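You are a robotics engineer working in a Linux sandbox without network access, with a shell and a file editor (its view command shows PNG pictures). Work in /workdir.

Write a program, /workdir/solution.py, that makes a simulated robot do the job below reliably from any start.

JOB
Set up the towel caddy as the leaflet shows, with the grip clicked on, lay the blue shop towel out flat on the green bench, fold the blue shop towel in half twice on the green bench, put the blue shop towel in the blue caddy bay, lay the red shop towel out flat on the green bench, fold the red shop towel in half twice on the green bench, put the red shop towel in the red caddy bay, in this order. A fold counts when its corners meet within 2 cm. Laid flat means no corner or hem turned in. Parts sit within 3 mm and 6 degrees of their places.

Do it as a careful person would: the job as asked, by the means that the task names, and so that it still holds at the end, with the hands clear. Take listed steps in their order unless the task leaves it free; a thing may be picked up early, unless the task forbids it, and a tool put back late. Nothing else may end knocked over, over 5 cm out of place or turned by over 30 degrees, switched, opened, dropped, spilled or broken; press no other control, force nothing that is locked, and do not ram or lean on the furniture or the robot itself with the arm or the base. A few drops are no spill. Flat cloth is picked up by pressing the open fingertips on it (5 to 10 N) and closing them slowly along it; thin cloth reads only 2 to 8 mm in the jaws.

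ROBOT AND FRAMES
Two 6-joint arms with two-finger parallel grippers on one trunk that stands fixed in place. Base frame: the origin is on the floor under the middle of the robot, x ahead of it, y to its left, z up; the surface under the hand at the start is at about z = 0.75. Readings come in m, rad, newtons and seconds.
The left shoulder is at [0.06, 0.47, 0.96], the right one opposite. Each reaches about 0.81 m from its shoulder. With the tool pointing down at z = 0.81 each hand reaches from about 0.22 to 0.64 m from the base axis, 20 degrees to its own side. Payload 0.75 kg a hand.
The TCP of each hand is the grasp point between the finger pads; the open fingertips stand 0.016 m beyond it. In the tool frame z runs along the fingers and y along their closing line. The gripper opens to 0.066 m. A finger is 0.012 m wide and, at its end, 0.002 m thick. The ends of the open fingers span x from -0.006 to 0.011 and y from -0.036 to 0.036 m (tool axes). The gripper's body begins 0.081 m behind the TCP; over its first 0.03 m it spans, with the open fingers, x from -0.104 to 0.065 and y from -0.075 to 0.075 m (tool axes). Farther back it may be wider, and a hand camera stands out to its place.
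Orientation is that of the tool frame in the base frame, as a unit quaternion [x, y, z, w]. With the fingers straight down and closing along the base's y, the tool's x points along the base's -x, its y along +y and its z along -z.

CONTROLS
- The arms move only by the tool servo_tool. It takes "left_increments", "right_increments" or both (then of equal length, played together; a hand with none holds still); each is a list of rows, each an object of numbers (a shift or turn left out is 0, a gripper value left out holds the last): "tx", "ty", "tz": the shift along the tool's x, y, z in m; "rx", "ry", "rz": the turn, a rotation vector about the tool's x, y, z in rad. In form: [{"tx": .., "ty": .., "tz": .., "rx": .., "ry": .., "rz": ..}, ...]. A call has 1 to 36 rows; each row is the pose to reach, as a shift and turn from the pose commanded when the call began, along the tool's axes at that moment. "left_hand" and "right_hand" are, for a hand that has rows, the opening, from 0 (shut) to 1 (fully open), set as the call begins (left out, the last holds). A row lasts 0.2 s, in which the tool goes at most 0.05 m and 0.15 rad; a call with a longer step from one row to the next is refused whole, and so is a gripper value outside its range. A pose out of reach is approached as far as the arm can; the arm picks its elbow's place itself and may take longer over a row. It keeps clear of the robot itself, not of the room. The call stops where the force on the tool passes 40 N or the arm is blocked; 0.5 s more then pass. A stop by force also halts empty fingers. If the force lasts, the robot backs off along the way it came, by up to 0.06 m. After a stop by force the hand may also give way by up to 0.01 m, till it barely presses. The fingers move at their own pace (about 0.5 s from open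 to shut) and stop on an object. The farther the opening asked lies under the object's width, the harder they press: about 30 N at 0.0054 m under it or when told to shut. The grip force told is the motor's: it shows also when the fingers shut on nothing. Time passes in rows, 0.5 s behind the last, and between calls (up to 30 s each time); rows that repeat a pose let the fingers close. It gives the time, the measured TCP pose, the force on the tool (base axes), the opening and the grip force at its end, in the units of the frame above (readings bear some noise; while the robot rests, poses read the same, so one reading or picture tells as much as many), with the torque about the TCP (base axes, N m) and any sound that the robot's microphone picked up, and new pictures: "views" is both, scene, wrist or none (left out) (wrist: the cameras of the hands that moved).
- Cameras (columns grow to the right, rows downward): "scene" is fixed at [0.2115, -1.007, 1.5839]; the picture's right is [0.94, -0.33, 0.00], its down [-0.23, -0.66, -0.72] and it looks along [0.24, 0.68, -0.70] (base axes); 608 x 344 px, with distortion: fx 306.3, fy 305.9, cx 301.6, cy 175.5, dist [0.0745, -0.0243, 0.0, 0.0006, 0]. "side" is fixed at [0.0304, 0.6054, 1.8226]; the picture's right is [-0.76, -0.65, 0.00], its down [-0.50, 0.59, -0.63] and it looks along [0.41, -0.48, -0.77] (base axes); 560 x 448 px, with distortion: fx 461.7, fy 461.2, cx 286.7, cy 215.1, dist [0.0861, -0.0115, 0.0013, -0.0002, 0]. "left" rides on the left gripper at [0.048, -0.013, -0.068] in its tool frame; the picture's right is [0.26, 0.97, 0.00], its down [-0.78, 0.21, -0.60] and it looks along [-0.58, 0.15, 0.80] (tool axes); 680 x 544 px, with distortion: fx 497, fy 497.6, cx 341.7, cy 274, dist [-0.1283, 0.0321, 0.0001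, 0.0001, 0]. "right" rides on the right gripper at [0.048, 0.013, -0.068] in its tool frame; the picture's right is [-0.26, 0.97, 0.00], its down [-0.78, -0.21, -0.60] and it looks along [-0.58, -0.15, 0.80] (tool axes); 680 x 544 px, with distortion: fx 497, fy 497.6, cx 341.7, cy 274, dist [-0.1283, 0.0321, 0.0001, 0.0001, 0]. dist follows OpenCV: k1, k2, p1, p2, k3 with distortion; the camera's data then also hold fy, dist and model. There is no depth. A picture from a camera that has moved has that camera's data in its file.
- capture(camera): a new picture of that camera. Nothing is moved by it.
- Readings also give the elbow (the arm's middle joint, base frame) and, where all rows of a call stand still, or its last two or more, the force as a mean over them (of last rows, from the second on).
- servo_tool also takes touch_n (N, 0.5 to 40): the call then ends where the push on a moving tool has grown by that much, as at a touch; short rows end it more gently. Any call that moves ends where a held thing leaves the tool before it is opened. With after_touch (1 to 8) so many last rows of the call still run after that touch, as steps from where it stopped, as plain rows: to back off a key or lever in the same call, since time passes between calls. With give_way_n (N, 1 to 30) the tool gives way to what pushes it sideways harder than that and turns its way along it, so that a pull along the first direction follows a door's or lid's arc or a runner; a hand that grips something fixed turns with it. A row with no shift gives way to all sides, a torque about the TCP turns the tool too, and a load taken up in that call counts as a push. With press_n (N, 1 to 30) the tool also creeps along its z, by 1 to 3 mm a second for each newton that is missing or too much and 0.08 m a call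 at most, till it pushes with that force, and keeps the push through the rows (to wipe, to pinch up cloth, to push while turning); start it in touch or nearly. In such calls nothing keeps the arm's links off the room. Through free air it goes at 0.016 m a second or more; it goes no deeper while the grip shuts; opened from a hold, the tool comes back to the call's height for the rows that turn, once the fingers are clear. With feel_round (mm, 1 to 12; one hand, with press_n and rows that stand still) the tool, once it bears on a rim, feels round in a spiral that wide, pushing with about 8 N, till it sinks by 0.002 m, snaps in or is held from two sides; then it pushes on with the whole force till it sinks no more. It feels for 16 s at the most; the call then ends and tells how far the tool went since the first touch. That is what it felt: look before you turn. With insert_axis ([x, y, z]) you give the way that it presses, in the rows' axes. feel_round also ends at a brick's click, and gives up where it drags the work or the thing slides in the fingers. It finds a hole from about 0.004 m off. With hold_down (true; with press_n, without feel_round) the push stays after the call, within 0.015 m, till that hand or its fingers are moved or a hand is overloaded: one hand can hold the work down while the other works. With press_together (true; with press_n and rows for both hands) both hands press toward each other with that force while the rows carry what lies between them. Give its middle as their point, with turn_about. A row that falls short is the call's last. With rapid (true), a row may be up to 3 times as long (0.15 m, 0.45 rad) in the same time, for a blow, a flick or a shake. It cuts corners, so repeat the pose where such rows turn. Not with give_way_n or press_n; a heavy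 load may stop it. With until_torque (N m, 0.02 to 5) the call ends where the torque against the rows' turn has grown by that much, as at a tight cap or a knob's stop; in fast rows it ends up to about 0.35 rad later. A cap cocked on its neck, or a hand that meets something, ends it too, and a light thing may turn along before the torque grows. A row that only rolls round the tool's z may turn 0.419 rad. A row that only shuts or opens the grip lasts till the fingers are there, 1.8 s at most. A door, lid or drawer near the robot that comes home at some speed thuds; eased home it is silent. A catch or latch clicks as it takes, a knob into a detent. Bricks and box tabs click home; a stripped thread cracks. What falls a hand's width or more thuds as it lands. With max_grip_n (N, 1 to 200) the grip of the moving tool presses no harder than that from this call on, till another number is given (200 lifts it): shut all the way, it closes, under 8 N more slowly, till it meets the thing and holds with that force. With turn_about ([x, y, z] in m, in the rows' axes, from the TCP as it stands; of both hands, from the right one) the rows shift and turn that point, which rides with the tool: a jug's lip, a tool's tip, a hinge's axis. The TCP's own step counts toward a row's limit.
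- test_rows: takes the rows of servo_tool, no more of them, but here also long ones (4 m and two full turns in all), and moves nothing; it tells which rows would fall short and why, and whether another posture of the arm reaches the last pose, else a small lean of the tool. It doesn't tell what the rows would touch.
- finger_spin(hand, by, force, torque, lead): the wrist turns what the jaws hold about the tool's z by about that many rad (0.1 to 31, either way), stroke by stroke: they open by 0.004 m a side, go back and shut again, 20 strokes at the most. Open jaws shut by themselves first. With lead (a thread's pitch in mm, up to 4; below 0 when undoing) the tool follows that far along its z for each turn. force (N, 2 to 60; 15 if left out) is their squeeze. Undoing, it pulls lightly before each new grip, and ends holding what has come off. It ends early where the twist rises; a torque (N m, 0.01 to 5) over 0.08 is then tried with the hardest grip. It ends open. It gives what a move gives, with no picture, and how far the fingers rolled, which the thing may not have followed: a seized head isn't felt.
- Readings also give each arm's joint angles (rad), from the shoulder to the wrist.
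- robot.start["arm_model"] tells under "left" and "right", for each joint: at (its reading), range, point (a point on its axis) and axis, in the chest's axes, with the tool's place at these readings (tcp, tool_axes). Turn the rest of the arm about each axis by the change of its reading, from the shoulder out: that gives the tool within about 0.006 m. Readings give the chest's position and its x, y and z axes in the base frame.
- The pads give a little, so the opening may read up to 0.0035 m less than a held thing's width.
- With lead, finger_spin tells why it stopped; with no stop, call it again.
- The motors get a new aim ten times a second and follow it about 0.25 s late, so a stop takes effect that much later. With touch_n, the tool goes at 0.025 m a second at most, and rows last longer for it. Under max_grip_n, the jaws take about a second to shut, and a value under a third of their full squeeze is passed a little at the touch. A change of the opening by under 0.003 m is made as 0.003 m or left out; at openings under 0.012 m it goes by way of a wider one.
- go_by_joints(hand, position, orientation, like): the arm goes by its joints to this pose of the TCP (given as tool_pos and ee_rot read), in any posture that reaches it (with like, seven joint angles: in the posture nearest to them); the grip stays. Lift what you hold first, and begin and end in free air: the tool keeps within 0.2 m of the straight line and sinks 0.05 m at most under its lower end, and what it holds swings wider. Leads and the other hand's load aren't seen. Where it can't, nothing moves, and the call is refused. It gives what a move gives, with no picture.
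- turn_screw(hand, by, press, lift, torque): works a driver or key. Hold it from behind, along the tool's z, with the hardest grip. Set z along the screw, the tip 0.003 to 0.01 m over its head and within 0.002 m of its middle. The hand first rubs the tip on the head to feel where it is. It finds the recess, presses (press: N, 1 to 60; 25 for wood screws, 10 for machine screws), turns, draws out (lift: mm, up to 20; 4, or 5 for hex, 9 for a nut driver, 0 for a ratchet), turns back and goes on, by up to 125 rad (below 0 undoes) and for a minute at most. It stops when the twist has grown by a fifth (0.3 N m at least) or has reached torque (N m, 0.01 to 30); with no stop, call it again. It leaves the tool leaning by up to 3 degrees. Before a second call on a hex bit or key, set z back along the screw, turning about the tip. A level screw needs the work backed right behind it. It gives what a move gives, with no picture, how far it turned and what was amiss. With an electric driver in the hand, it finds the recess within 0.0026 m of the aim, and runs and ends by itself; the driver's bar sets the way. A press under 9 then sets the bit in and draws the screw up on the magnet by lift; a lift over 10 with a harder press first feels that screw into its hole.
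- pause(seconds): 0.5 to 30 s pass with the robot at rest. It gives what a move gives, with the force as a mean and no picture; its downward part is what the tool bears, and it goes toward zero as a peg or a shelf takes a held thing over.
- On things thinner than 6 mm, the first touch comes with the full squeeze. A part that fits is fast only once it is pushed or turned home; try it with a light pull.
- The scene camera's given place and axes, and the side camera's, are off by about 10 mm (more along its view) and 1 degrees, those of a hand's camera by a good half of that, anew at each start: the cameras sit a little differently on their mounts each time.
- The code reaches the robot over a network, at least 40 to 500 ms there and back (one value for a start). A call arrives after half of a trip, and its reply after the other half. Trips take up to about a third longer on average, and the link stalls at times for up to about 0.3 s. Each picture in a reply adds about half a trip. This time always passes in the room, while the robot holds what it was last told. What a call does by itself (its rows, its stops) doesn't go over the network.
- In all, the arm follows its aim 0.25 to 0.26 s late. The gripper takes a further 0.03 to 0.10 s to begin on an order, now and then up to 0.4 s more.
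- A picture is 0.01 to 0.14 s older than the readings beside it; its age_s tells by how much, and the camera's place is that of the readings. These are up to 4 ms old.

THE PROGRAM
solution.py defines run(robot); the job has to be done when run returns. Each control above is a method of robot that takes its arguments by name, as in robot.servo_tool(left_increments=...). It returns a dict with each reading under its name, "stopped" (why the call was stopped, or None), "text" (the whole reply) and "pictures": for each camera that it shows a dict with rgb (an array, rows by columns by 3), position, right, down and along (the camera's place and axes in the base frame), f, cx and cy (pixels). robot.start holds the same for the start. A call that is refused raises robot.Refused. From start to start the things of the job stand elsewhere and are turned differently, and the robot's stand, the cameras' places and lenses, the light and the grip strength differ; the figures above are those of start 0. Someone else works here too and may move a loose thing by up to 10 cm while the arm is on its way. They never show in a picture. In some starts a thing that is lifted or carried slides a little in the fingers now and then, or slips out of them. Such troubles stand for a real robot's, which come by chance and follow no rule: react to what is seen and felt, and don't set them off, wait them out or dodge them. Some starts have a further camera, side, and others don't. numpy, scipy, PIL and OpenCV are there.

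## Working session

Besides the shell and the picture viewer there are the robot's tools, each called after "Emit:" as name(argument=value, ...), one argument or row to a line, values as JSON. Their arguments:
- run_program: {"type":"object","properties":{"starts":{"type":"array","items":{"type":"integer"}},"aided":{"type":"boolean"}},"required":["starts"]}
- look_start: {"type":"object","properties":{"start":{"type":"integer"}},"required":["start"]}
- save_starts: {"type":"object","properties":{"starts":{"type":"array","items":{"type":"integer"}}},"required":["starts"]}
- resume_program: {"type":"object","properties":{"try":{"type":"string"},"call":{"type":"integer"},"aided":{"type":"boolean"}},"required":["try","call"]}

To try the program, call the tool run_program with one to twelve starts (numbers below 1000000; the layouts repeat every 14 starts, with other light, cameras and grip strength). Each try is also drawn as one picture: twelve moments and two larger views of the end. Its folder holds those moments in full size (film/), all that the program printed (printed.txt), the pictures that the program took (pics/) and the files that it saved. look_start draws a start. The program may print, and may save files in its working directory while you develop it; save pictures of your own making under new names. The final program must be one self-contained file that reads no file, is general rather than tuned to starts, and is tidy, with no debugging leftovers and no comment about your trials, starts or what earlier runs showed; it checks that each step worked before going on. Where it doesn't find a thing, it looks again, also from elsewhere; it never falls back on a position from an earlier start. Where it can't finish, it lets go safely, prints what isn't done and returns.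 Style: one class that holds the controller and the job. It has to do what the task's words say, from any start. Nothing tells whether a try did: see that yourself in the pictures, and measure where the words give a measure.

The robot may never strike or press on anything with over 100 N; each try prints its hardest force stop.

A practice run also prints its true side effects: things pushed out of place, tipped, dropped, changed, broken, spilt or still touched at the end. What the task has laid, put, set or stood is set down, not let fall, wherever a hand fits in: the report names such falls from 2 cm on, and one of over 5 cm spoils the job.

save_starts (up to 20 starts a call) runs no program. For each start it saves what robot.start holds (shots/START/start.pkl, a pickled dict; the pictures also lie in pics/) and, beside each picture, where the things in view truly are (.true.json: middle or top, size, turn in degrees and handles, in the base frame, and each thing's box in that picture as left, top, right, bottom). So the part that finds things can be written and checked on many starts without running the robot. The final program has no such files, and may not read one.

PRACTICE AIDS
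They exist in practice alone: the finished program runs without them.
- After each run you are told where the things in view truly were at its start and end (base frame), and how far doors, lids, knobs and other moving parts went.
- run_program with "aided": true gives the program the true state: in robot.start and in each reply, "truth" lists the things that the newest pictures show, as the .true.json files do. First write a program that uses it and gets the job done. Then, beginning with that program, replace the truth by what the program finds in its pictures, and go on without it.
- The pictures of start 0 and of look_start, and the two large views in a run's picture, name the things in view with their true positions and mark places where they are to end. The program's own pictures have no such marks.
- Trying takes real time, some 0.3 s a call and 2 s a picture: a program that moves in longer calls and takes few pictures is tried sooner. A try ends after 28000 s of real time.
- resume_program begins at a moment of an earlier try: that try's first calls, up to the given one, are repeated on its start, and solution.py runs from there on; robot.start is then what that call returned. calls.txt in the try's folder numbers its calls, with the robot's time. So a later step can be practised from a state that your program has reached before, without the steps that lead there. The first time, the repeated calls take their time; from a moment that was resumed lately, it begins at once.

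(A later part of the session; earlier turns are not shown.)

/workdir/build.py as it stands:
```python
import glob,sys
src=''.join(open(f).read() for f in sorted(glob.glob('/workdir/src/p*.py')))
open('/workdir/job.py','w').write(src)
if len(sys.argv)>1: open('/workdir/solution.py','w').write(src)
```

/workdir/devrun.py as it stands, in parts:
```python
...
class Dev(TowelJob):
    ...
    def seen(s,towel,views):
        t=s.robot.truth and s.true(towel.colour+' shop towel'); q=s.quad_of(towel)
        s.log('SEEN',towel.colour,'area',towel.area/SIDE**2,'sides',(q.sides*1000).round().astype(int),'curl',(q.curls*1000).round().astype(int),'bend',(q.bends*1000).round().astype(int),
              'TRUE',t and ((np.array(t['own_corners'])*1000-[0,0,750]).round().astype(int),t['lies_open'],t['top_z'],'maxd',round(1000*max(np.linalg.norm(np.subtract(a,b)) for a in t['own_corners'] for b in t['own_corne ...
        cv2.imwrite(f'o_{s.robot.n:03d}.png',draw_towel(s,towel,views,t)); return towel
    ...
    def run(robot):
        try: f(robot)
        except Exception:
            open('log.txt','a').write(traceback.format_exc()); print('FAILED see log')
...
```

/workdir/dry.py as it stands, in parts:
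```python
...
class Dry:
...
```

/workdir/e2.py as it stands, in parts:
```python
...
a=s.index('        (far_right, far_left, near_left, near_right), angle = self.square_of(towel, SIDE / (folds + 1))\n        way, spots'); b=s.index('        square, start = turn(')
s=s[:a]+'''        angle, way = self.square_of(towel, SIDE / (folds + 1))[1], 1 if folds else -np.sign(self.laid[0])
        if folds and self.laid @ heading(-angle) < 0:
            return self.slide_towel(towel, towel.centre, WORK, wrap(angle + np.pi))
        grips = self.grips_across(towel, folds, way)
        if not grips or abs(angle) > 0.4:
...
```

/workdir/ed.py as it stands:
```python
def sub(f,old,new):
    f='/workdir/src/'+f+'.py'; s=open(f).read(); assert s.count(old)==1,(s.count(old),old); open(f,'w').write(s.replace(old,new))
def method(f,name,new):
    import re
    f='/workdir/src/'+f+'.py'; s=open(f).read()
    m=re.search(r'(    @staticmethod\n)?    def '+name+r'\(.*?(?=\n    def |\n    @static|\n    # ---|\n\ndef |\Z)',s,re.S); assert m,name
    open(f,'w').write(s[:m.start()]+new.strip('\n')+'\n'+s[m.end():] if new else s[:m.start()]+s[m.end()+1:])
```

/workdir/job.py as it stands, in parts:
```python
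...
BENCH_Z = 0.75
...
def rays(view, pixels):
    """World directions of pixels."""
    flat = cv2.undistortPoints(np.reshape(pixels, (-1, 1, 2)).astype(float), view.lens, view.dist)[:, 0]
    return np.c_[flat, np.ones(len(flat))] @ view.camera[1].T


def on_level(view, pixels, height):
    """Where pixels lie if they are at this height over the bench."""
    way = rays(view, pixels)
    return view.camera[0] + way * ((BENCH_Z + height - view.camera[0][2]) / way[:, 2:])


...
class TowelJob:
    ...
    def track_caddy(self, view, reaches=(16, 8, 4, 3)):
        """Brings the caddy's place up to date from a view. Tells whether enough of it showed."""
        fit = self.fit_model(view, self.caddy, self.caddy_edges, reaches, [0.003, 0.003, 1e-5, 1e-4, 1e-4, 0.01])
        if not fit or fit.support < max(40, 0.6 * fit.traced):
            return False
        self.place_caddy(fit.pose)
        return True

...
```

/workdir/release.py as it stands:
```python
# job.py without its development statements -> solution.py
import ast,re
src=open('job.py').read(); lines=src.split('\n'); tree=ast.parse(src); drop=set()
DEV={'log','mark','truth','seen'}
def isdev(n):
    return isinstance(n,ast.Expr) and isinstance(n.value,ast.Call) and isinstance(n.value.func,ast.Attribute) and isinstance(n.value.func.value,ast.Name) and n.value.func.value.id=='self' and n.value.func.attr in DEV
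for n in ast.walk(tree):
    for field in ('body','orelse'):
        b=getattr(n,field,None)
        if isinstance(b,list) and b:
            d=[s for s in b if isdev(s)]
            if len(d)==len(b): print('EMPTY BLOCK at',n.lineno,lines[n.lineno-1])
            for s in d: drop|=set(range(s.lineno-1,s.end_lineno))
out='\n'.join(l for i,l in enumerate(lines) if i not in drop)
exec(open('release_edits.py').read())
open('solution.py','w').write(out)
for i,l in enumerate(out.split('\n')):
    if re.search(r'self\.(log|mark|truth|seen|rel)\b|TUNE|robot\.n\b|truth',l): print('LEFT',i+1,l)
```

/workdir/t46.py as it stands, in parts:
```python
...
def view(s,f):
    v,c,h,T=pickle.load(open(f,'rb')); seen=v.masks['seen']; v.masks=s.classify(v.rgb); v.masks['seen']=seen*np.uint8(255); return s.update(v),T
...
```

```bash
cd /workdir && cat > unused.py <<'E'
import ast,sys,re,builtins
src=open('solution.py').read(); tree=ast.parse(src)
for f in ast.walk(tree):
    if isinstance(f,ast.FunctionDef):
        st={n.id for n in ast.walk(f) if isinstance(n,ast.Name) and isinstance(n.ctx,ast.Store)}|{a.arg for a in f.args.args}
        ld={n.id for n in ast.walk(f) if isinstance(n,ast.Name) and isinstance(n.ctx,ast.Load)}
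        if st-ld-{'_','self'}: print('unused in',f.name,f.lineno,st-ld-{'_','self'})
        if len(re.findall(r'\b'+f.name+r'\b',src))<2: print('uncalled',f.name)
loads={n.id for n in ast.walk(tree) if isinstance(n,ast.Name) and isinstance(n.ctx,ast.Load)}
top=set()
for n in tree.body:
    if isinstance(n,ast.Assign): top|={x.id for t in n.targets for x in ast.walk(t) if isinstance(x,ast.Name)}
    if isinstance(n,(ast.Import,ast.ImportFrom)): top|={(a.asname or a.name).split('.')[0] for a in n.names}
    if isinstance(n,(ast.FunctionDef,ast.ClassDef)): top.add(n.name)
print('unused top',top-loads)
allst={n.id for n in ast.walk(tree) if isinstance(n,ast.Name) and isinstance(n.ctx,ast.Store)}|{a.arg for f in ast.walk(tree) if isinstance(f,(ast.FunctionDef,ast.Lambda)) for a in f.args.args+f.args.kwonlyargs+[x for x in (f.args.vararg,f.args.kwarg) if x]}|{f.name for f in ast.walk(tree) if isinstance(f,ast.FunctionDef)}|{h.name for h in ast.walk(tree) if isinstance(h,ast.ExceptHandler)}
print('undefined',loads-top-allst-set(dir(builtins)))
A=[n for n in ast.walk(tree) if isinstance(n,ast.Attribute) and isinstance(n.value,ast.Name) and n.value.id=='self']
meth={f.name for c in tree.body if isinstance(c,ast.ClassDef) for f in c.body if isinstance(f,ast.FunctionDef)}
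S={n.attr for n in A if isinstance(n.ctx,ast.Store)}; Ld={n.attr for n in A if isinstance(n.ctx,ast.Load)}
print('self undefined',Ld-S-meth,'self unused',(S|meth)-Ld)
print('classes',[c.name for c in tree.body if isinstance(c,ast.ClassDef)], 'longest line',max(map(len,src.split('\n'))))
E
python3 unused.py; sed -n 1,420p solution.py
```

```text
uncalled on_level
uncalled __init__
unused in carry_part 959 {'before', 'tracked'}
unused top {'on_level'}
undefined set()
self undefined {'seen'} self unused {'__init__', 'run'}
classes ['JobError', 'TowelJob'] longest line 130
"""Sets up the towel caddy, then flattens, folds and stows the two shop towels.

World coordinates are the robot's base frame. The caddy's frame has its origin on the bench
under the caddy's middle, u along the caddy toward the RED bay, v to the left and z up.
A pose is a pair (position, rotation matrix).
"""
import itertools
from types import SimpleNamespace

import cv2
import numpy as np
from scipy import ndimage
from scipy.optimize import least_squares
from scipy.spatial.transform import Rotation

HANDS = ("left", "right")
UP = np.array([0.0, 0.0, 1.0])
BENCH_Z = 0.75
JAW = 0.066                      # full opening
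FINGERTIP = np.array([0.0039, 0.0, 0.0155])
PAD = FINGERTIP - [0, 0, 0.006]  # where a held part pivots

# Arm: the six live joints among the seven readings, and how stiffly their motors hold (N m/rad).
JOINTS = [0, 1, 3, 4, 5, 6]
STIFFNESS = np.array([80.0, 135.0, 200.0, 30.0, 60.0, 12.0])
ROW_TIME, ROW_SHIFT, ROW_TURN, MAX_ROWS = 0.2, 0.049, 0.147, 36

# Where the hands wait, and their views of the caddy for calibration: the TCP's offset from the
# caddy's middle (m), then yaw, pitch and roll (degrees).
PARKED = {"left": (0.27, 0.40, 1.05), "right": (0.27, -0.45, 1.08)}
CADDY_VIEWS = {
    "right": [(0.04, -0.08, 0.21, 85, 12, 10), (0.01, -0.08, 0.22, 70, -5, 35), (-0.09, 0.12, 0.25, 70, -40, -35),
              (-0.18, 0.04, 0.19, 5, 35, 10), (-0.09, 0.23, 0.20, -30, 30, -35), (-0.01, 0.14, 0.19, -55, 0, -35),
              (0.06, -0.03, 0.34, -110, -40, -25), (-0.14, -0.01, 0.24, -105, -35, 40)],
    "left": [(0.03, 0.48, 0.22, -120, 40, 35), (-0.10, 0.46, 0.38, -125, 10, 50), (-0.15, 0.33, 0.29, -120, -25, 40),
             (-0.01, 0.39, 0.19, -60, 40, -50), (-0.13, 0.27, 0.27, 0, -35, -50), (-0.13, 0.38, 0.24, 0, -10, -50)]}

# How far the joints' zeros, the camera's place and turn and the shoulder's place and tilt may be off.
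CALIBRATION_SPREAD = [0.015] * 3 + [0.06, 0.04, 0.04] + [0.01] * 3 + [0.015] * 3 + [0.005, 0.005, 0.002] + [0.006] * 2

# The caddy, in its own frame.
CADDY_U, CADDY_V, RIM, FLOOR = 0.206, 0.101, 0.045, 0.006
LABELS = {"red": 0.094, "blue": -0.100}
SPARE_SLOT = (0.190, 0.0, FLOOR)

# Looks at the caddy: the place (u, v), the camera's distance and the hand's yaw and pitch (degrees).
SURVEYS = [[(0.10, 0, 0.30, 0, -5), (-0.04, 0, 0.30, 0, -50), (-0.10, 0, 0.28, 0, -28)],
           [(0.08, 0, 0.33, 90, -20), (-0.08, 0, 0.33, 90, -20), (0, 0, 0.33, -80, -20), (0.16, 0, 0.25, 0, -15)],
           [(0, 0, 0.36, 0, -30), (-0.1, 0.2, 0.33, 0, -25), (0.12, 0.2, 0.33, 0, -10), (-0.1, -0.17, 0.3, 0, -25),
            (0.1, -0.17, 0.3, 0, -10)]]
STANDING = [0.01, 0.01, 0.0002, 0.002, 0.002, 0.1]      # how far a standing part may be from a guess

# The parts, in the leaflet's order. Each is a plate across the caddy with its origin in the middle of
# its foot: half of its outline (v, z), its thickness and how its edges are rounded. hold is the height
# of the fingertips on it and entry its height over the seat where it first meets the caddy. It goes in
# leaning toward +u or -u, so that one edge catches while it slides in from beside its place.
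CLIP = dict(outline=[(0.025, 0), (0.025, 0.040)], thick=0.015, rounded=0.0005, hold=0.029, by_ends=True,
            entry=0.030, notch=0.008, feel=2, push=8)
DIVIDER = SimpleNamespace(
    name="divider", colour="brown", outline=[(0.094, 0), (0.094, 0.039), (0.045, 0.060), (0.030, 0.060), (0.030, 0.072)],
    thick=0.008, rounded=0.0, hold=0.050, by_ends=False, pitch=0.0, seat=(0, 0, FLOOR), pause=0.05, entry=0.039,
    notch=0.0, lean=0.26, beside=-0.0025, feel=4, push=4, view=(0.0, 0, 0.27, 0, 5))
GRIP = SimpleNamespace(
    name="grip", colour="grey", outline=[(0.042, 0), (0.042, 0.026)], thick=0.020, rounded=0.003, hold=0.010,
    by_ends=False, pitch=0.0, seat=(0, 0, 0.066), pause=0.0, entry=0.012, notch=0.0, lean=-0.26, beside=-0.003,
    feel=4, push=28, view=(0.02, 0, 0.27, 0, 5))
PARTS = [DIVIDER, GRIP,
         SimpleNamespace(name="red clip", colour="red", pitch=0.1, seat=(0.203, 0, 0.015), pause=-0.17, lean=-0.26,
                         beside=-0.003, view=(0.15, 0, 0.22, 0, 0), **CLIP),
         SimpleNamespace(name="blue clip", colour="blue", pitch=-0.3, seat=(-0.203, 0, 0.015), pause=0.0, lean=0.26,
                         beside=0.003, view=(-0.15, 0, 0.22, 170, 0), **CLIP)]

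# The towels: their side, and the middle of the place where they are laid out and folded.
SIDE = 0.276
WORK = np.array([0.405, -0.015, BENCH_Z])
TOWEL_PLACES = [(0.40, 0.25), WORK[:2], (0.62, 0.05), (0.62, 0.38), (0.28, 0.42), (0.40, -0.38)]
TOWEL_VIEWS = [("right", (0.3, -0.45)), ("left", (0.3, 0.45)), ("left", (-0.5, 0.0))]
HEM_INSET = 0.011                # from a towel's side to the hand on its hem
FOLD_INSET = 0.020               # from a towel's side to the hand that folds it
LEVEL = 0.005                    # the tilt at which both fingertips of a leaning hand press alike
CURL = 0.008                     # how far a flat corner may seem to fall short
BITES = (0.032, 0.040, 0.055)    # the openings that pinch up a hem, a flat towel's middle and a strip's middle
NIP = (0.036, 0.017)             # the openings between which a ridge is nipped into a strip
SCOOP = 0.054                    # how much of a folded towel is gathered to carry it
ASIDE = 0.016                    # how far from its middle that is done, toward its loose corners
SKEW = 0.0019                    # the skew from which a towel folds with its plies in line
PIN = 0.008                      # from a stowed towel's spine to the finger that stands still as it is stroked
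MOST_SHEARS, MOST_SPREADS, MOST_STEPS = 5, 5, 18

# Ways of held cloth, along the direction in which it is laid. A hem: its run from the middle of the work
# place and its height. A towel that hangs from its middle, for each fold: the same, and how far the
# fingers trail there, so that both halves land alike.
LIFT = [(-0.075, 0.22), (-0.135, 0.31), (-0.17, 0.30)]
LAY = [(-0.17, 0.27), (-0.12, 0.25), (-0.06, 0.22), (0.0, 0.16), (0.055, 0.085), (0.095, 0.035), (0.135, 0.006)]
DRAPES = [[(-0.115, 0.149, 0.8), (-0.095, 0.131, 0.8), (-0.046, 0.120, 0.8), (0.005, 0.105, 0.7), (0.050, 0.078, 0.5),
           (0.095, 0.041, 0.25), (0.129, 0.007, 0.1)],
          [(-0.115, 0.140, 0.8), (-0.094, 0.123, 0.8), (-0.041, 0.111, 0.8), (0.022, 0.096, 0.7), (0.064, 0.072, 0.5),
           (0.102, 0.038, 0.25), (0.127, 0.008, 0.1)]]

# Where a folded towel waits beside the caddy (v), the way of the hand that carries it over the caddy's side
# into the bay (v, z), and the looks at the bays.
STAGE = 0.225
STOW = [(0.185, 0.03), (0.15, 0.065), (0.105, 0.088), (0.06, 0.092), (0.02, 0.075), (-0.008, 0.045), (-0.028, 0.013)]
BAY_VIEWS = {colour: [(u, 0, 0.33, 90, -35), (u, 0, 0.33, -135, -35)] for colour, u in LABELS.items()}


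class JobError(Exception):
    """A step could not be finished."""


def turn(vector):
    """Rotation matrix of a rotation vector."""
    return cv2.Rodrigues(np.asarray(vector, float))[0]


def turn_of(matrix):
    """Rotation vector of a rotation matrix."""
    return Rotation.from_matrix(matrix).as_rotvec()


def unit(vector):
    vector = np.asarray(vector, float)
    return vector / (np.linalg.norm(vector, axis=-1, keepdims=True) + 1e-12)


def wrap(angle):
    return (angle + np.pi) % (2 * np.pi) - np.pi


def heading(angle):
    return np.array([np.cos(angle), np.sin(angle), 0.0])


def bearing(vector):
    return float(np.arctan2(vector[1], vector[0]))


def at(point, height):
    """The point above the bench at this height."""
    return np.array([point[0], point[1], BENCH_Z + height])


def hand_down(yaw, pitch=0.0, roll=0.0):
    """Fingers down, the camera looking toward yaw; pitch leans them ahead, roll to the left."""
    return turn([0, 0, yaw]) @ turn([0, -pitch, 0]) @ turn([roll, 0, 0]) @ np.diag([-1.0, 1.0, -1.0])


def fingertips_at(point, rotation):
    """The tool's pose that puts the fingertips at the point."""
    return np.asarray(point, float) - rotation @ FINGERTIP, rotation


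def fingertips_of(pose):
    return pose[0] + pose[1] @ FINGERTIP


def fingertips_over(point, rotation, height=0.0):
    """The tool's pose with the fingertips over the point and their lowest corner at this height."""
    return fingertips_at(at(point, height + 0.005 * abs(rotation[2, 0])), rotation)


def body_of(pose):
    """The corners of a box round the gripper's body."""
    return pose[0] + np.array(list(itertools.product((-0.105, 0.07), (-0.075, 0.075), (-0.081, -0.14)))) @ pose[1].T


def placed(u=0.0, v=0.0, z=0.0):
    return np.array([u, v, z], float), np.eye(3)


def raised(pose, height):
    return pose[0] + height * UP, pose[1]


def compose(a, b):
    return a[0] + a[1] @ b[0], a[1] @ b[1]


def invert(a):
    return -a[1].T @ a[0], a[1].T


def blend(a, b, share):
    return a[0] + share * (b[0] - a[0]), turn(share * turn_of(b[1] @ a[1].T)) @ a[1]


def nudge(pose, step):
    """The pose shifted and turned in place by a six-vector in the outer frame."""
    return pose[0] + step[:3], turn(step[3:]) @ pose[1]


def gap(a, b):
    """The six-vector that nudges pose a into pose b."""
    return np.r_[b[0] - a[0], turn_of(b[1] @ a[1].T)]


def project(view, camera, points):
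    """Pixels of points, for the view's lens at this camera pose."""
    local = (np.reshape(points, (-1, 3)) - camera[0]) @ camera[1]
    x, y = local[:, :2].T / np.maximum(local[:, 2], 1e-3)
    r2 = np.minimum(x * x + y * y, 2.0)
    k1, k2, p1, p2 = view.dist[:4]
    radial = 1 + k1 * r2 + k2 * r2 * r2
    bent = np.c_[x * radial + 2 * p1 * x * y + p2 * (r2 + 2 * x * x),
                 y * radial + p1 * (r2 + 2 * y * y) + 2 * p2 * x * y]
    return bent * view.lens.diagonal()[:2] + view.lens[:2, 2]


def rays(view, pixels):
    """World directions of pixels."""
    flat = cv2.undistortPoints(np.reshape(pixels, (-1, 1, 2)).astype(float), view.lens, view.dist)[:, 0]
    return np.c_[flat, np.ones(len(flat))] @ view.camera[1].T


def on_level(view, pixels, height):
    """Where pixels lie if they are at this height over the bench."""
    way = rays(view, pixels)
    return view.camera[0] + way * ((BENCH_Z + height - view.camera[0][2]) / way[:, 2:])


def sample(image, pixels):
    """The values of an image or a mask at pixels (a two-dimensional array of them), zero outside."""
    pixels = pixels.astype(np.float32)
    values = cv2.remap(image, pixels[..., 0], pixels[..., 1], cv2.INTER_LINEAR, borderValue=0)
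    return values / np.float32(255 if image.ndim == 2 else 1)


def grid(low, high, step, height=0.0):
    """Points over the bench: rows run along x, columns along y."""
    x, y = np.meshgrid(np.arange(low[0], high[0], step), np.arange(low[1], high[1], step), indexing="ij")
    return np.dstack([x, y, np.full_like(x, BENCH_Z + height)])


def pixels_of(view, points):
    """The pixels of a grid of world points; those behind the camera lie far outside."""
    pixels = project(view, view.camera, points).reshape(*points.shape[:-1], 2)
    local = (points - view.camera[0]) @ view.camera[1]
    pixels[np.linalg.norm(local[..., :2], axis=-1) > 1.3 * local[..., 2]] = -100
    return pixels


def largest_contour(mask):
    contours = cv2.findContours(mask, cv2.RETR_EXTERNAL, cv2.CHAIN_APPROX_NONE)[0]
    return max(contours, key=cv2.contourArea, default=np.zeros((1, 1, 2), np.int32))


def chroma(rgb, blur=0.8):
    """Log red/green, log blue/green and brightness."""
    image = cv2.GaussianBlur(rgb.astype(np.float32), (0, 0), blur) + 2
    return np.log(image[..., 0] / image[..., 1]), np.log(image[..., 2] / image[..., 1]), image.max(2)


def edge(start, end, outward, inside, outside, spacing=0.004):
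    """A straight edge of a model, between two kinds of colour."""
    start, end = np.array(start, float), np.array(end, float)
    length = np.linalg.norm(end - start)
    along = np.linspace(0.0015, length - 0.0015, max(3, int(length / spacing)))
    return SimpleNamespace(points=start + along[:, None] * unit(end - start), tangent=unit(end - start),
                           outward=np.array(outward, float), inside=inside, outside=outside)


class TowelJob:
    """The controller of both arms and the job they do."""

    def __init__(self, robot):
        self.robot = robot
        self.state = robot.start
        self.troubles = (JobError, ValueError, robot.Refused)
        self.arms = {hand: self.make_arm(hand) for hand in HANDS}
        for hand, arm in self.arms.items():
            picture = robot.start["pictures"][hand]
            arm.command = arm.goal = self.read_pose(hand)
            arm.mount = arm.read_mount = compose(invert(arm.goal), self.read_camera(picture))
            arm.gains = self.white_balance(picture["rgb"])
        self.caddy = self.held = None
        self.laid = heading(0.0)         # toward the edge by which the towel was last laid down
        self.chance = np.random.default_rng(0)

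    # ------------------------------------------------------------------ kinematics

    def make_arm(self, hand):
        start = self.robot.start
        model = start["arm_model"][hand]
        chest, axes = np.array(start["chest position"]), np.array(start["chest axes"]).T
        limits = np.array(model["range"])[JOINTS]
        tool = Rotation.from_matrix(axes @ np.array(model["tool_axes"]).T).as_matrix()
        return SimpleNamespace(
            home=np.array(model["at"])[JOINTS], low=limits[:, 0], high=limits[:, 1],
            points=chest + np.array(model["point"])[JOINTS] @ axes.T,
            axes=unit(np.array(model["axis"])[JOINTS] @ axes.T),
            tool=(chest + axes @ np.array(model["tcp"]), tool),
            offset=np.zeros(6), base=(np.zeros(3), np.eye(3)), way=np.zeros(6), opening=1.0, lost=True)

    def forward(self, hand, q):
        """The tool's pose and Jacobian at these joint angles."""
        arm = self.arms[hand]
        (shift, rotation), axes, points = arm.base, [], []
        for axis, point, angle in zip(arm.axes, arm.points, q - arm.home):
            axes.append(rotation @ axis)
            points.append(rotation @ point + shift)
            rotation = rotation @ turn(axis * angle)
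            shift = points[-1] - rotation @ point
        pose = compose((shift, rotation), arm.tool)
        axes = np.array(axes)
        return pose, np.vstack([np.cross(axes, pose[0] - np.array(points)).T, axes.T])

    def inverse(self, hand, pose, seed):
        """Joint angles near the seed for this pose, and how far they miss it."""
        q = np.array(seed, float)
        for _ in range(40):
            now, jacobian = self.forward(hand, q)
            miss = gap(now, pose)
            if np.abs(miss).max() < 1e-5:
                break
            step = np.linalg.solve(jacobian.T @ jacobian + 1e-5 * np.eye(6), jacobian.T @ miss)
            q += step * min(1.0, 0.4 / np.abs(step).max())
        return q, np.abs(miss).max()

    def posture(self, hand, pose, margin=0.06):
        """Elbow-up joint angles for this pose, or None where it is not comfortably in reach."""
        arm = self.arms[hand]
        side = np.sign(arm.axes[0][2])
        wrist = pose[0] - 0.2 * pose[1][:, 2] - arm.points[1]
        if np.linalg.norm(wrist) > 0.6 - margin / 8:
            return None
        azimuth = bearing(wrist)
        roll = wrap(azimuth - bearing(turn([0, 0, -np.pi / 2]) @ pose[1][:, 1]))
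        q, miss = self.inverse(hand, pose, [side * azimuth, 0.3, 1.6, 0.0, 1.3, side * roll])
        inside = (q > arm.low + margin).all() and (q < arm.high - margin).all()
        return q if miss < 1e-4 and inside and q[4] > 0.25 else None

    def read_pose(self, hand):
        rotation = Rotation.from_quat(self.state[hand + "_ee_rot"]).as_matrix()
        return compose(self.arms[hand].base, (np.array(self.state[hand + "_tool_pos"]), rotation))

    def joints(self, hand):
        """The true joint angles: the motors' readings plus their calibrated offsets."""
        seed = np.array(self.state[hand + "_joint angles"])[JOINTS]
        return self.inverse(hand, self.read_pose(hand), seed)[0] + self.arms[hand].offset

    def pose(self, hand):
        return self.forward(hand, self.joints(hand))[0]

    def width(self, hand):
        return self.state[hand + "_gripper_width"]

    # ---------------------------------------------------------------------- motion

    @staticmethod
    def lag(q, way):
        """How far each joint rests from its command after moving that way (sag and friction)."""
        upper, fore, tool = np.sin([q[1] + 0.197, q[1] + q[2], q[1] + q[2] + q[4]])
        rising = [-2.8, -13.8 + 8.9 * upper + 13.5 * fore + 4.9 * tool, -1.0, -2.3, -4.6, -2.9]
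        falling = [2.8, 9.5 + 26.4 * upper + 19.2 * fore + 5.1 * tool, 14.5, 2.3, 3.0, 2.9]
        return (np.array(rising) * (1 + way) + np.array(falling) * (1 - way)) / 2000

    def commands(self, hand, path, forces):
        """Poses to command so that the soft arm follows the path and pushes with the forces."""
        arm = self.arms[hand]
        q = anchor = self.joints(hand)
        way, poses = arm.way.copy(), []
        for pose, force in zip(path, forces):
            q, miss = self.inverse(hand, pose, q)
            if miss > 1e-3 or (q < arm.low).any() or (q > arm.high).any():
                raise JobError(f"the {hand} hand cannot reach {np.round(pose[0], 2)}")
            moved = np.abs(q - anchor) > 0.0008
            way[moved], anchor = np.sign(q - anchor)[moved], np.where(moved, q, anchor)
            bend = self.forward(hand, q)[1][:3].T @ force / STIFFNESS
            poses.append(self.forward(hand, q - arm.offset - self.lag(q, way) + bend)[0])
        return poses, way

    def servo(self, commands, grip=None, **options):
        """Plays commanded poses, as many for each hand. Returns why it stopped early, if it did."""
        queue = [{hand: self.arms[hand].command for hand in commands}]
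        for poses in zip(*commands.values()):
            last, row = queue[-1], dict(zip(commands, poses))
            steps = [gap(last[hand], row[hand]) for hand in commands]
            parts = int(max(max(np.linalg.norm(s[:3]) / ROW_SHIFT, np.linalg.norm(s[3:]) / ROW_TURN)
                            for s in steps) / (2.9 if options.get("rapid") else 1)) + 1
            queue += [{hand: blend(last[hand], row[hand], k / parts) for hand in commands}
                      for k in range(1, parts + 1)]
        for first in range(1, len(queue), MAX_ROWS):
            rows, call = queue[first:first + MAX_ROWS], dict(options)
            for hand in commands:
                arm = self.arms[hand]
                shifts = [compose(invert(arm.command), row[hand]) for row in rows]
                call[hand + "_increments"] = [
                    dict(zip(("tx", "ty", "tz", "rx", "ry", "rz"), map(float, (*p, *turn_of(r)))))
                    for p, r in shifts]
                if grip and hand in grip:
                    call[hand + "_hand"] = arm.opening = float(np.clip(grip[hand], 0, 1))
            self.state = self.robot.servo_tool(**call)
            for hand in commands:
                self.arms[hand].command = rows[-1][hand]
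            stopped = self.state["stopped"] or next(
                (news for news in ("out of reach", "commanded pose") if news in self.state["text"]), None)
            if stopped:
                for arm in self.arms.values():
                    arm.lost = True
                return stopped
        return None

    def jump(self, hand, pose, q=None):
        """Goes by the joints through free air; this also makes the commanded pose known again."""
        arm = self.arms[hand]
        q = self.posture(hand, pose, 0.02) if q is None else q
        if q is None:
            raise JobError(f"the {hand} hand cannot reach {np.round(pose[0], 2)}")
        way = q - self.joints(hand)
        way = np.sign(way) * (np.abs(way) > 0.003)
        motors = q - arm.offset - self.lag(q, way)
        command = self.forward(hand, motors)[0]
        position, rotation = compose(invert(arm.base), command)
        self.state = self.robot.go_by_joints(
            hand=hand, position=position.tolist(), orientation=Rotation.from_matrix(rotation).as_quat().tolist(),
            like=np.insert(motors, 2, 0.0).tolist())
        arm.command, arm.goal, arm.way, arm.lost = command, pose, way, False

    def try_jump(self, hand, pose):
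        """Jumps to the pose if there is a way, and tells whether there was."""
```

```bash
cd /workdir && sed -n 955,1010p solution.py; sed -n 1150,1172p solution.py; grep -n "print(" solution.py; grep -n -i "trial\|start [0-9]\|batch\|earlier\|debug\|TODO" solution.py; grep -n "on_level" *.py | head -3; cat dry2.py | head -30
```

```text
        spread = np.where(self.play_of(part), [0.003] * 3 + [0.08] * 3, [0.0001] * 3 + [0.001] * 3)
        fit = self.resight_part(part, view, guess, spread, 48)
        self.held = compose(invert(view.tool), fit.pose if fit and fit.share > 0.55 else guess)

    def carry_part(self, part, bumped):
        """Brings the held part over its seat, by way of a look at the caddy and at the part in the fingers."""
        u, v, z = compose(invert(self.caddy), compose(self.pose("right"), self.held))[0] - part.seat
        crossing = part.by_ends and (part.pause != 0 or u * part.seat[0] < -0.8 * part.seat[0] ** 2)
        over = max(z, (0.105 if crossing else RIM + 0.012) - part.seat[2], part.entry + 0.02)
        self.move({"right": [self.part_at(part, u, v, over), self.part_at(part, part.pause, 0, over)]}, speed=0.15)
        view = self.look("right")
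        self.sight_held(part, view, bumped)
        hidden = self.silhouette(part, view, compose(view.tool, self.held), 0.002)
        for mask in view.masks.values():
            mask[hidden] = 0
        before = self.caddy
        tracked = self.track_caddy(view)
        self.move({"right": [self.part_at(part, z=over), self.part_at(part, part.beside, 0, part.entry + 0.018, part.lean)]},
                  speed=0.1)
        self.move({"right": self.part_at(part, part.beside, 0, part.entry + 0.003, part.lean)}, speed=0.025)

    def insert_part(self, part, aside):
        """Feels the held part into its place: it sways across the caddy, slides along it and straightens up.

        Tells whether it went in.
        """
        beside, lean, push = part.beside, part.lean, part.feel
        rim, ledge = part.entry - 0.002, part.entry - part.notch - 0.0006
        keys = [(0, beside, 0, rim + 0.004, lean, 0), (3, beside, 0, rim, lean, 1)]
        keys += [(5 + 2 * k, beside, sway, rim, lean, 2) for k, sway in enumerate((0.002, -0.002, 0.0013, -0.001, 0))]
        keys += [(15, beside, 0, ledge, lean, push), (21, -beside, 0, ledge, lean, push),
                 (26, -0.5 * beside, 0, ledge - 0.001, 0, push), (27, -0.4 * beside, 0, ledge - 0.001, 0, push),
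                 (31, 0, 0, ledge - 0.008, 0, 1), (32, 0, 0, ledge - 0.008, 0, 1)]
        marks, *columns = zip(*keys)
        u, v, z, lean, push = (np.interp(np.arange(1, marks[-1] + 1), marks, column) for column in columns)
        path = [self.part_at(part, *row) for row in zip(u, v + aside, z, lean)]
        for rows in (slice(0, 15), slice(15, None)):
            stopped = self.follow({"right": path[rows]}, forces={"right": np.outer(push[rows], -UP)})
            short = self.pose("right")[0][2] - path[rows][-1][0][2]
            if stopped or short > (0.002 if rows.start else 0.004) or not self.holds(part):
                return False
        return True

    def press(self, force):
        """Pushes straight down with growing force, till something clicks. Tells whether it did."""
        (x, y, _), rotation = self.arms["right"].goal
        for push in range(4, force + 1, 4):
            pose = (np.array([x, y, self.pose("right")[0][2] - 0.001]), rotation)
            stopped = self.follow({"right": [pose] * 2}, forces={"right": -push * UP})
            clicked = "heard" in self.state["text"]
            if stopped or clicked:
                break
        self.follow({"right": [self.pose("right")]})
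        return clicked

    def push_home(self, part):
        outward = unit(np.roll(ring, -4, 0) - np.roll(ring, 4, 0))[:, ::-1] * [1, -1]
        blur = sum(ndimage.map_coordinates((outer & ~inner).astype(np.float32), (ring + k * outward).T, order=1)
                   for k in range(-7, 8))
        outline = at(points[0, 0], 0) + 0.001 * np.c_[ring + 0.5 * outward, np.zeros(len(ring))]
        return SimpleNamespace(colour=colour, points=points, inner=inner & most, outer=outer, outline=outline,
                               ground=votes.min(0) < -0.5, blur=blur, area=most.sum() * 1e-6, centre=at(points[most].mean(0), 0))

    def find_towel(self, colour, guess=None):
        """Looks for the towel, first where it is expected."""
        for place in ([] if guess is None else [guess]) + TOWEL_PLACES:
            for _ in range(3):
                views = self.views_of(place)
                towel = self.outline_towel(colour, views, place) if views else None
                if not towel:
                    break
                if np.linalg.norm(towel.centre[:2] - place[:2]) < 0.06 + max(0.0, 0.05 - towel.area):
                    return self.seen(towel, views)
                place = towel.centre
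        raise JobError(f"the {colour} towel is not to be seen")

    def unmoved(self, towel, view, point):
        """Whether the view shows the towel round this point as it was mapped."""
        near = np.linalg.norm(towel.points[..., :2] - point[:2], axis=2) < 0.045
1782:                            print(f"Not done: the corners of the {colour} towel do not meet within 2 cm.")
1826:            print(f"Stopped: {trouble}. Not done: {', '.join(name for name, _ in steps)}.")
job.py:215:def on_level(view, pixels, height):
solution.py:215:def on_level(view, pixels, height):
t16.py:14:        v=V[-1]; cen=on_level(v,[v.lens[:2,2]],0)[0]; T=s.outline_towel(m[2],V,cen); q=s.quad_of(T)
"""kinematic dry run of the cloth code with a drawn towel"""
import sys,os,pickle,json,shutil; sys.path.insert(0,'/workdir')
src=open('/workdir/dry.py').read().split("shutil.rmtree")[0]; ARGS=sys.argv[1:]; sys.argv=sys.argv[:1]; exec(src)
from devrun import *
for a in ARGS: exec(a)
class Dry2(Dry):
    def capture(s,camera):
        o=super().capture(camera); p=o['pictures'][camera]; o['truth']=None
        v=SimpleNamespace(lens=np.array([[p['f'],0,p['cx']],[0,p['fy'],p['cy']],[0,0,1]]),dist=np.array(p['dist']))
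        im=np.zeros((544,680,3),np.uint8); im[:]=(105,120,93)
        P=np.concatenate([np.linspace(a,b,20) for a,b in zip(s.poly,np.roll(s.poly,-1,0))])
        cv2.fillPoly(im,[np.clip(project(v,TowelJob.read_camera(p),P)*16,-50000,50000).astype(np.int32)],(55,90,128),cv2.LINE_AA,4); p['rgb']=im; return o
def sq(x0,x1,y0,y1): return np.array([[x1,y0,.751],[x1,y1,.751],[x0,y1,.751],[x0,y0,.751]])
class D(Dev):
    def truth(s,tag):
        if tag=='hanging':
            w=np.ptp(R.poly[:,1])/2; s.pending=sq(.37,.50,-.015-w,-.015+w) if w<.1 else sq(.27,.40,-.015-w,-.015+w)
        if tag=='in bay': R.poly=(sq(-.17,-.03,-.07,.07)-[0,0,.75])@s.caddy[1].T+s.caddy[0]
    def slide_towel(s,T,p,g,a):
        s.pending=(R.poly-p)@turn(a*UP).T+g; return super().slide_towel(T,p,g,a)
    def find_towel(s,*a):
        R.poly=s.__dict__.pop('pending',R.poly); return super().find_towel(*a)
    def lay_out(s,h,w):
        super().lay_out(h,w); R.poly=sq(.29,.56,-.152,.122) if len(h)==2 else np.array([[.54,0,.751],[.3,.08,.751],[.2,-.02,.751],[.3,-.08,.751]])
    def mark(s,x): pass
    def survey(s,P): return [s.view_caddy(*p) or print('NO VIEW',p) for p in P]
    def track_caddy(s,v): return True
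shutil.rmtree('/tmp/dry',ignore_errors=True); os.makedirs('/tmp/dry'); os.chdir('/tmp/dry')
for poly in ([[.38,.222],[.33,.25],[.31,.33],[.265,.32],[.27,.19],[.245,.17],[.245,.111],[.3,.111],[.35,.16]],):
    R=Dry2(); R.poly=np.c_[poly,np.full(len(poly),.751)]; s=D(Counting(R))
```

```bash
cd /workdir && cat > e81.py <<'E'
from ed import *
import glob
def suball(old,new):
    fs=[f for f in glob.glob('src/p*.py') if old in open(f).read()]; assert len(fs)==1,(old,fs)
    s=open(fs[0]).read(); open(fs[0],'w').write(s.replace(old,new))
suball('''def on_level(view, pixels, height):
    """Where pixels lie if they are at this height over the bench."""
    way = rays(view, pixels)
    return view.camera[0] + way * ((BENCH_Z + height - view.camera[0][2]) / way[:, 2:])


''','')
suball('''print(f"Not done: the corners of the {colour} towel do not meet within 2 cm.")''','''print(f"Not done: the corners of the {colour} towel lie about {stray * 100:.1f} cm apart.")''')
E
PYTHONPATH=. python3 e81.py && python3 build.py && cat > release_edits.py <<'E'
for old,new in (("        before = self.caddy\n        tracked = self.track_caddy(view)\n","        self.track_caddy(view)\n"),("return self.seen(towel, views)","return towel")):
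    assert out.count(old)==1,old
    out=out.replace(old,new)
E
python3 release.py && python3 -m py_compile solution.py && python3 unused.py; grep -n "def seen" -A12 devrun.py dev.py | head -30; timeout 200 python3 dry2.py 2>&1 | cut -c1-150 | tail -32; diff job.py solution.py | grep '^>'
```

```text
uncalled rays
uncalled __init__
unused top {'rays'}
undefined set()
self undefined set() self unused {'__init__', 'run'}
classes ['JobError', 'TowelJob'] longest line 130
devrun.py:44:    def seen(s,towel,views):
devrun.py-45-        t=s.robot.truth and s.true(towel.colour+' shop towel'); q=s.quad_of(towel)
devrun.py-46-        s.log('SEEN',towel.colour,'area',towel.area/SIDE**2,'sides',(q.sides*1000).round().astype(int),'curl',(q.curls*1000).round().astype(int),'bend',(q.bends*1000).round().astype(int),
devrun.py-47-              'TRUE',t and ((np.array(t['own_corners'])*1000-[0,0,750]).round().astype(int),t['lies_open'],t['top_z'],'maxd',round(1000*max(np.linalg.norm(np.subtract(a,b)) for a in t['own_corners'] for b in t['own_corners']))))
devrun.py-48-        cv2.imwrite(f'o_{s.robot.n:03d}.png',draw_towel(s,towel,views,t)); return towel
devrun.py-49-    def truth(s,tag):
devrun.py-50-        if not s.robot.truth: return
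devrun.py-51-        s.robot.capture(camera='side' if s.has_side else 'scene')
devrun.py-52-        c=getattr(s,'colour','blue'); t=s.true(c+' shop towel')
devrun.py-53-        if t:
devrun.py-54-            C=np.array(t['own_corners'])*1000-[0,0,750]
devrun.py-55-            s.log('TRUE',tag,C.round().astype(int),t['lies_open'],t['top_z'],'maxd',round(max(np.linalg.norm(a-b) for a in C for b in C)))
devrun.py-56-    has_side=False
[229 287s] widths [0.002, 0.002]
[248 312s] SEEN blue area 0.473 sides [131, 275, 131, 275] curl [1, 2, 1, 1] bend [1, 0, 0, 0] TRUE [[[320, 310, 1], [263, 245, 1], [245, 111, 1], [38
[248 312s] STATE blue 1
[254 320s] slide right 13 90.0 0.0 -0.00201
[263 334s] SEEN blue area 0.472 sides [275, 131, 275, 131] curl [1, 2, 1, 1] bend [0, 1, 0, 0] TRUE [[[320, 310, 1], [263, 245, 1], [245, 111, 1], [38
[263 334s] STATE blue 1
[263 334s] spans 137.4 137.4 30.0 [404.9, 30.6, 750.0]
[263 334s] spans 137.5 137.5 30.0 [404.8, -60.4, 750.0]
[263 334s] lean 0.8
[263 334s] lean 0.8
[263 334s] lean 0.8
[263 334s] lean 0.7
[263 334s] lean 0.5
[263 334s] lean 0.25
[263 334s] lean 0.1
[276 351s] pinched [[[-2.8, 6.4, -17.8], 0.002, 0.55], [[-2.5, -6.0, -16.7], 0.002, 0.6]]
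[281 361s] widths [0.002, 0.002]
[292 376s] SEEN blue area 0.225 sides [131, 131, 131, 131] curl [1, 2, 1, 1] bend [0, 0, 0, 0] TRUE [[[320, 310, 1], [263, 245, 1], [245, 111, 1], [38
[292 376s] STATE blue 2
[295 380s] stage -1.5 [133.5, 155.5, 0.0] True
[300 386s] slide right 13 -86.0 0.0 -0.00171
[308 397s] SEEN blue area 0.224 sides [130, 130, 131, 131] curl [1, 1, 1, 2] bend [0, 1, 1, 0] TRUE [[[320, 310, 1], [263, 245, 1], [245, 111, 1], [38
[308 397s] STATE blue 2
[310 399s] stage -0.00121 [0.0296, 0.0224, 0.0] True
[321 412s] swept [[[4.9, 6.9, 11.5], 0.002]]
[322 418s] width 0.002
[329 426s] SEEN blue area 0.244 sides [136, 137, 136, 136] curl [1, 2, 2, 2] bend [1, 0, 1, 1] TRUE [[[320, 310, 1], [263, 245, 1], [245, 111, 1], [38
[329 426s] bay [68.9, 69.2, 0.0]
[329 426s] flatten 60.6 0.0
[337 437s] swept [[[6.8, 1.8, 6.0], 0.065]]
[345 447s] swept [[[6.8, 1.8, 6.0], 0.065]]

>         self.track_caddy(view)
>                     return towel
```

```bash
cd /workdir && python3 - <<'E'
import glob,re
f=[f for f in glob.glob('src/p*.py') if 'def rays(' in open(f).read()][0]
s=open(f).read(); s,n=re.subn(r'def rays\(view, pixels\):.*?\n\n\n','',s,count=1,flags=re.S); print(n); open(f,'w').write(s)
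E
python3 build.py && python3 release.py && python3 unused.py && grep -n "^class\|    def " devrun.py dev.py | cut -c1-140; cat full.py | head -30; cp -r src src_080; cp solution.py solution_080.py; sed -n '/def flatten/,$p' solution.py | head -60
```

```text
1
uncalled __init__
unused top set()
undefined set()
self undefined set() self unused {'run', '__init__'}
classes ['JobError', 'TowelJob'] longest line 130
devrun.py:8:class Counting:
devrun.py:10:    def __init__(s,robot,n=0): s._r=robot; s.n=n; s.start=robot.start; s.Refused=robot.Refused; s.truth=None; s.t=0
devrun.py:11:    def __getattr__(s,k):
devrun.py:13:        def g(*a,**kw):
devrun.py:27:class Dev(TowelJob):
devrun.py:28:    def log(s,*a):
devrun.py:30:    def save(s,name):
devrun.py:34:    def load(c,robot,f):
devrun.py:36:    def follow(s,paths,*a,**k):
devrun.py:41:    def rel(s,pose):
devrun.py:43:    def txt(s): return txt(s)
devrun.py:44:    def seen(s,towel,views):
devrun.py:49:    def truth(s,tag):
devrun.py:57:    def find_towel(s,c,*a): s.colour=c; return super().find_towel(c,*a)
devrun.py:58:    def mark(s,part): s.save(getattr(part,'name',part).replace(' ','_'))
devrun.py:59:    def look(s,hand):
devrun.py:62:    def true(s,name):
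devrun.py:68:    def run(robot):
devrun.py:118:    def at_width(wk):
devrun.py:177:    def at_width(h,wk):
devrun.py:237:    def poses(w): return {h:s.hem_pose(g,inside-w/2,w/2*np.sin(abs(tilt)),tilt) for h,g in grips.items()}
devrun.py:258:    def at_(pt,z): return {h:fingertips_over(at(pt,0)+fingertips_of(p)-mid,p[1],z) for h,p in P.items()}
devrun.py:284:    def at_(pt,z,R): return {h:fingertips_over(at(pt,0)+fingertips_of(p)-mid,R@p[1],z) for h,p in P.items()}
dev.py:6:class Fake:
dev.py:7:    def __init__(s,st): s.start=pickle.load(open(f'/workdir/shots/{st}/start.pkl','rb'))
from devrun import *
K=int(os.getcwd().split('start')[-1]) if 'start' in os.getcwd() else 0
def full(robot,assemble=True,colours=('blue','red'),cls=Dev):
    s=cls(Counting(robot)); s.has_side='side' in robot.start['pictures']; s.robot.truth=robot.start.get('truth')
    s.log('TUNE',vars(TUNE)); s.calibrate(); s.save('cal')
    if assemble:
        try: s.set_up_caddy()
        except JobError as e: s.log('ASSEMBLY FAILED',e)
    for c in colours:
        try: s.put_away(c); s.log('DONE',c)
        except JobError as e:
            s.log('TOWEL FAILED',c,e)
            for h in HANDS: s.park(h)
            if c=='blue': break
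    for h in HANDS: s.park(h)
    def flatten(self, towel):
        """Strokes the stowed towel from its spine toward the bay's wall; that evens up the loose edges which
        the grip has drawn apart."""
        along, across, _ = self.caddy[1].T
        middle = compose(self.caddy, placed(LABELS[towel.colour] - ASIDE / 2))[0]
        spine = min(self.span_of(towel, middle, -across) - PIN, 0.075)
        grips = self.plan_grips({"right": (at(middle - spine * across, FLOOR + 0.004), along, -across)}, 0.0, JAW / 2)
        widths = np.linspace(0.046, 0.065, 4)
        if grips and self.try_jump("right", self.grip_pose(grips["right"], -widths[0] / 2, 0.15)):
            for _ in range(2):
                self.move({"right": self.grip_pose(grips["right"], -widths[0] / 2, 0.045)}, grip={"right": widths[0] / JAW})
                self.sweep(grips, widths, -0.005, 6)
                self.move({"right": self.pose("right")[0] + 0.04 * UP}, speed=0.1)
            self.move({"right": self.pose("right")[0] + 0.1 * UP})

    def put_away(self, colour):
        """Lays the towel out, folds it twice and stows it. What comes next is read from how it lies."""
        towel, folds, spreads, neat = self.find_towel(colour), None, 0, False
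        for _ in range(MOST_STEPS):
            seen = None if self.grip_in_caddy(towel) else self.folds_of(towel)
            folds = seen if seen == 0 or (folds is not None and seen in (folds, folds + 1)) else None
            try:
                if folds is None:
                    if spreads == MOST_SPREADS:
                        break
                    towel, spreads, neat = self.spread(towel, 0.3 * max(0, spreads - 2)), spreads + 1, False
                elif folds == 0 and not neat:
                    towel, neat = self.neaten(towel), True
                elif folds < 2:
                    towel = self.fold(towel, folds)
                else:
                    stray, towel = self.stray_of(towel), self.stow(towel)
                    if not towel:
                        if stray > 0.02:
                            print(f"Not done: the corners of the {colour} towel lie about {stray * 100:.1f} cm apart.")
                        return
            except self.troubles as trouble:
                self.withdraw()
                towel = self.find_towel(colour, towel.centre)
        raise JobError(f"the {colour} towel is not folded and stowed")

    def withdraw(self):
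        """Lowers whatever cloth the hands hold, lets it go and takes them out of the way."""
        lowered = {}
        for hand in filter(self.holds_cloth, HANDS):
            pose = self.pose(hand)
            u, v, _ = np.abs((fingertips_of(pose) - self.caddy[0]) @ self.caddy[1])
            lowest = BENCH_Z + 0.015 + RIM * (u < CADDY_U + 0.04 and v < CADDY_V + 0.04)
            lowered[hand] = raised(pose, min(0.0, lowest - fingertips_of(pose)[2]))
        if lowered:
            self.try_move(lowered)
            self.hold(list(lowered), 3, grip=dict.fromkeys(lowered, 0.5))
        for hand in HANDS:
            if self.pose(hand)[0][2] < BENCH_Z + 0.12:
                self.try_move({hand: raised(self.pose(hand), 0.09)})
            self.try_jump(hand, (np.array(PARKED[hand]), hand_down(0.0)))

    def try_move(self, goals):
        """Moves the hands as far toward their goals as they can reach."""
        starts = {hand: self.pose(hand) for hand in goals}
```

```bash
cd /workdir && sed -n 8,42p devrun.py | cut -c1-200; sed -n 59,61p devrun.py | cut -c1-200; python3 - <<'E'
# kinematic dry run of the release file's own run() up to its first failure
import sys,os,shutil; sys.path.insert(0,'/workdir')
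src=open('/workdir/dry.py').read().split("shutil.rmtree")[0]; exec(src)
import solution
os.makedirs('/tmp/dry3',exist_ok=True); os.chdir('/tmp/dry3')
solution.run(Dry()); print('returned')
E
```

```text
class Counting:
    """robot proxy that counts calls"""
    def __init__(s,robot,n=0): s._r=robot; s.n=n; s.start=robot.start; s.Refused=robot.Refused; s.truth=None; s.t=0
    def __getattr__(s,k):
        f=getattr(s._r,k)
        def g(*a,**kw):
            s.n+=1; o=f(*a,**kw)
            if o.get('truth'): s.truth=o['truth']
            s.t=o.get('time_s',s.t)
            odd=[l[:400] for l in o.get('text','').split('\n') if l and not l.startswith(SKIP)]
            if odd and k not in ('capture','test_rows'): print(f'[{s.n}] TEXT',odd,file=open('log.txt','a'))
            return o
        return g
def tidy(x):
    if isinstance(x,np.ndarray): return tidy(x.tolist())
    if isinstance(x,(list,tuple)): return [tidy(y) for y in x]
    if isinstance(x,dict): return {k:tidy(y) for k,y in x.items()}
    if isinstance(x,(float,np.floating)): return float(f'{x:.3g}') if abs(x)<1 and abs(x)>=5e-4 else round(float(x),1)
    return x
class Dev(TowelJob):
    def log(s,*a):
        with open('log.txt','a') as f: print(f'[{s.robot.n} {s.robot.t:.0f}s]',*map(tidy,a),file=f)
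    def save(s,name):
        d={k:v for k,v in s.__dict__.items() if k not in ('robot','state','troubles')}
        pickle.dump((d,s.robot.n),open(name+'.pkl','wb')); s.log('saved',name,'call',s.robot.n,time.strftime('%H:%M:%S'))
    @classmethod
    def load(c,robot,f):
        d,n=pickle.load(open(f,'rb')); s=c.__new__(c); s.chance=np.random.default_rng(0); s.__dict__.update(d); s.robot=Counting(robot,n); s.state=robot.start; return s
    def follow(s,paths,*a,**k):
        o=super().follow(paths,*a,**k)
        m={h:gap(p[-1],s.pose(h)) for h,p in paths.items()}
        if o or any(np.abs(x[:3]).max()>.005 for x in m.values()): s.log('MISS',o,{h:(x[:3]*1000).round().tolist() for h,x in m.items()})
        return o
    def rel(s,pose):
        p=compose(invert(s.caddy),pose); return (p[0]*1000).round(1).tolist(),np.degrees(turn_of(p[1])).round(1).tolist()
    def look(s,hand):
        v=super().look(hand); os.makedirs('views',exist_ok=True)
        pickle.dump((strip(v),s.caddy,getattr(s,'held',None),s.robot.truth),open(f'views/{s.robot.n:03d}.pkl','wb')); return v
Traceback (most recent call last):
  File "<stdin>", line 6, in <module>
  File "/workdir/solution.py", line 1818, in run
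    TowelJob(robot).run()
    ~~~~~~~~~~~~~~~~~~~^^
  File "/workdir/solution.py", line 1810, in run
    steps[0][1]()
    ~~~~~~~~~~~^^
  File "/workdir/solution.py", line 764, in calibrate
    views, fingers = self.tour_caddy(attempt > 0)
                     ~~~~~~~~~~~~~~~^^^^^^^^^^^^^
  File "/workdir/solution.py", line 756, in tour_caddy
    self.solve_calibration(sights, fingers)
    ~~~~~~~~~~~~~~~~~~~~~~^^^^^^^^^^^^^^^^^
  File "/workdir/solution.py", line 714, in solve_calibration
    guess = sights[0].pose
            ~~~~~~^^^
IndexError: list index out of range
```

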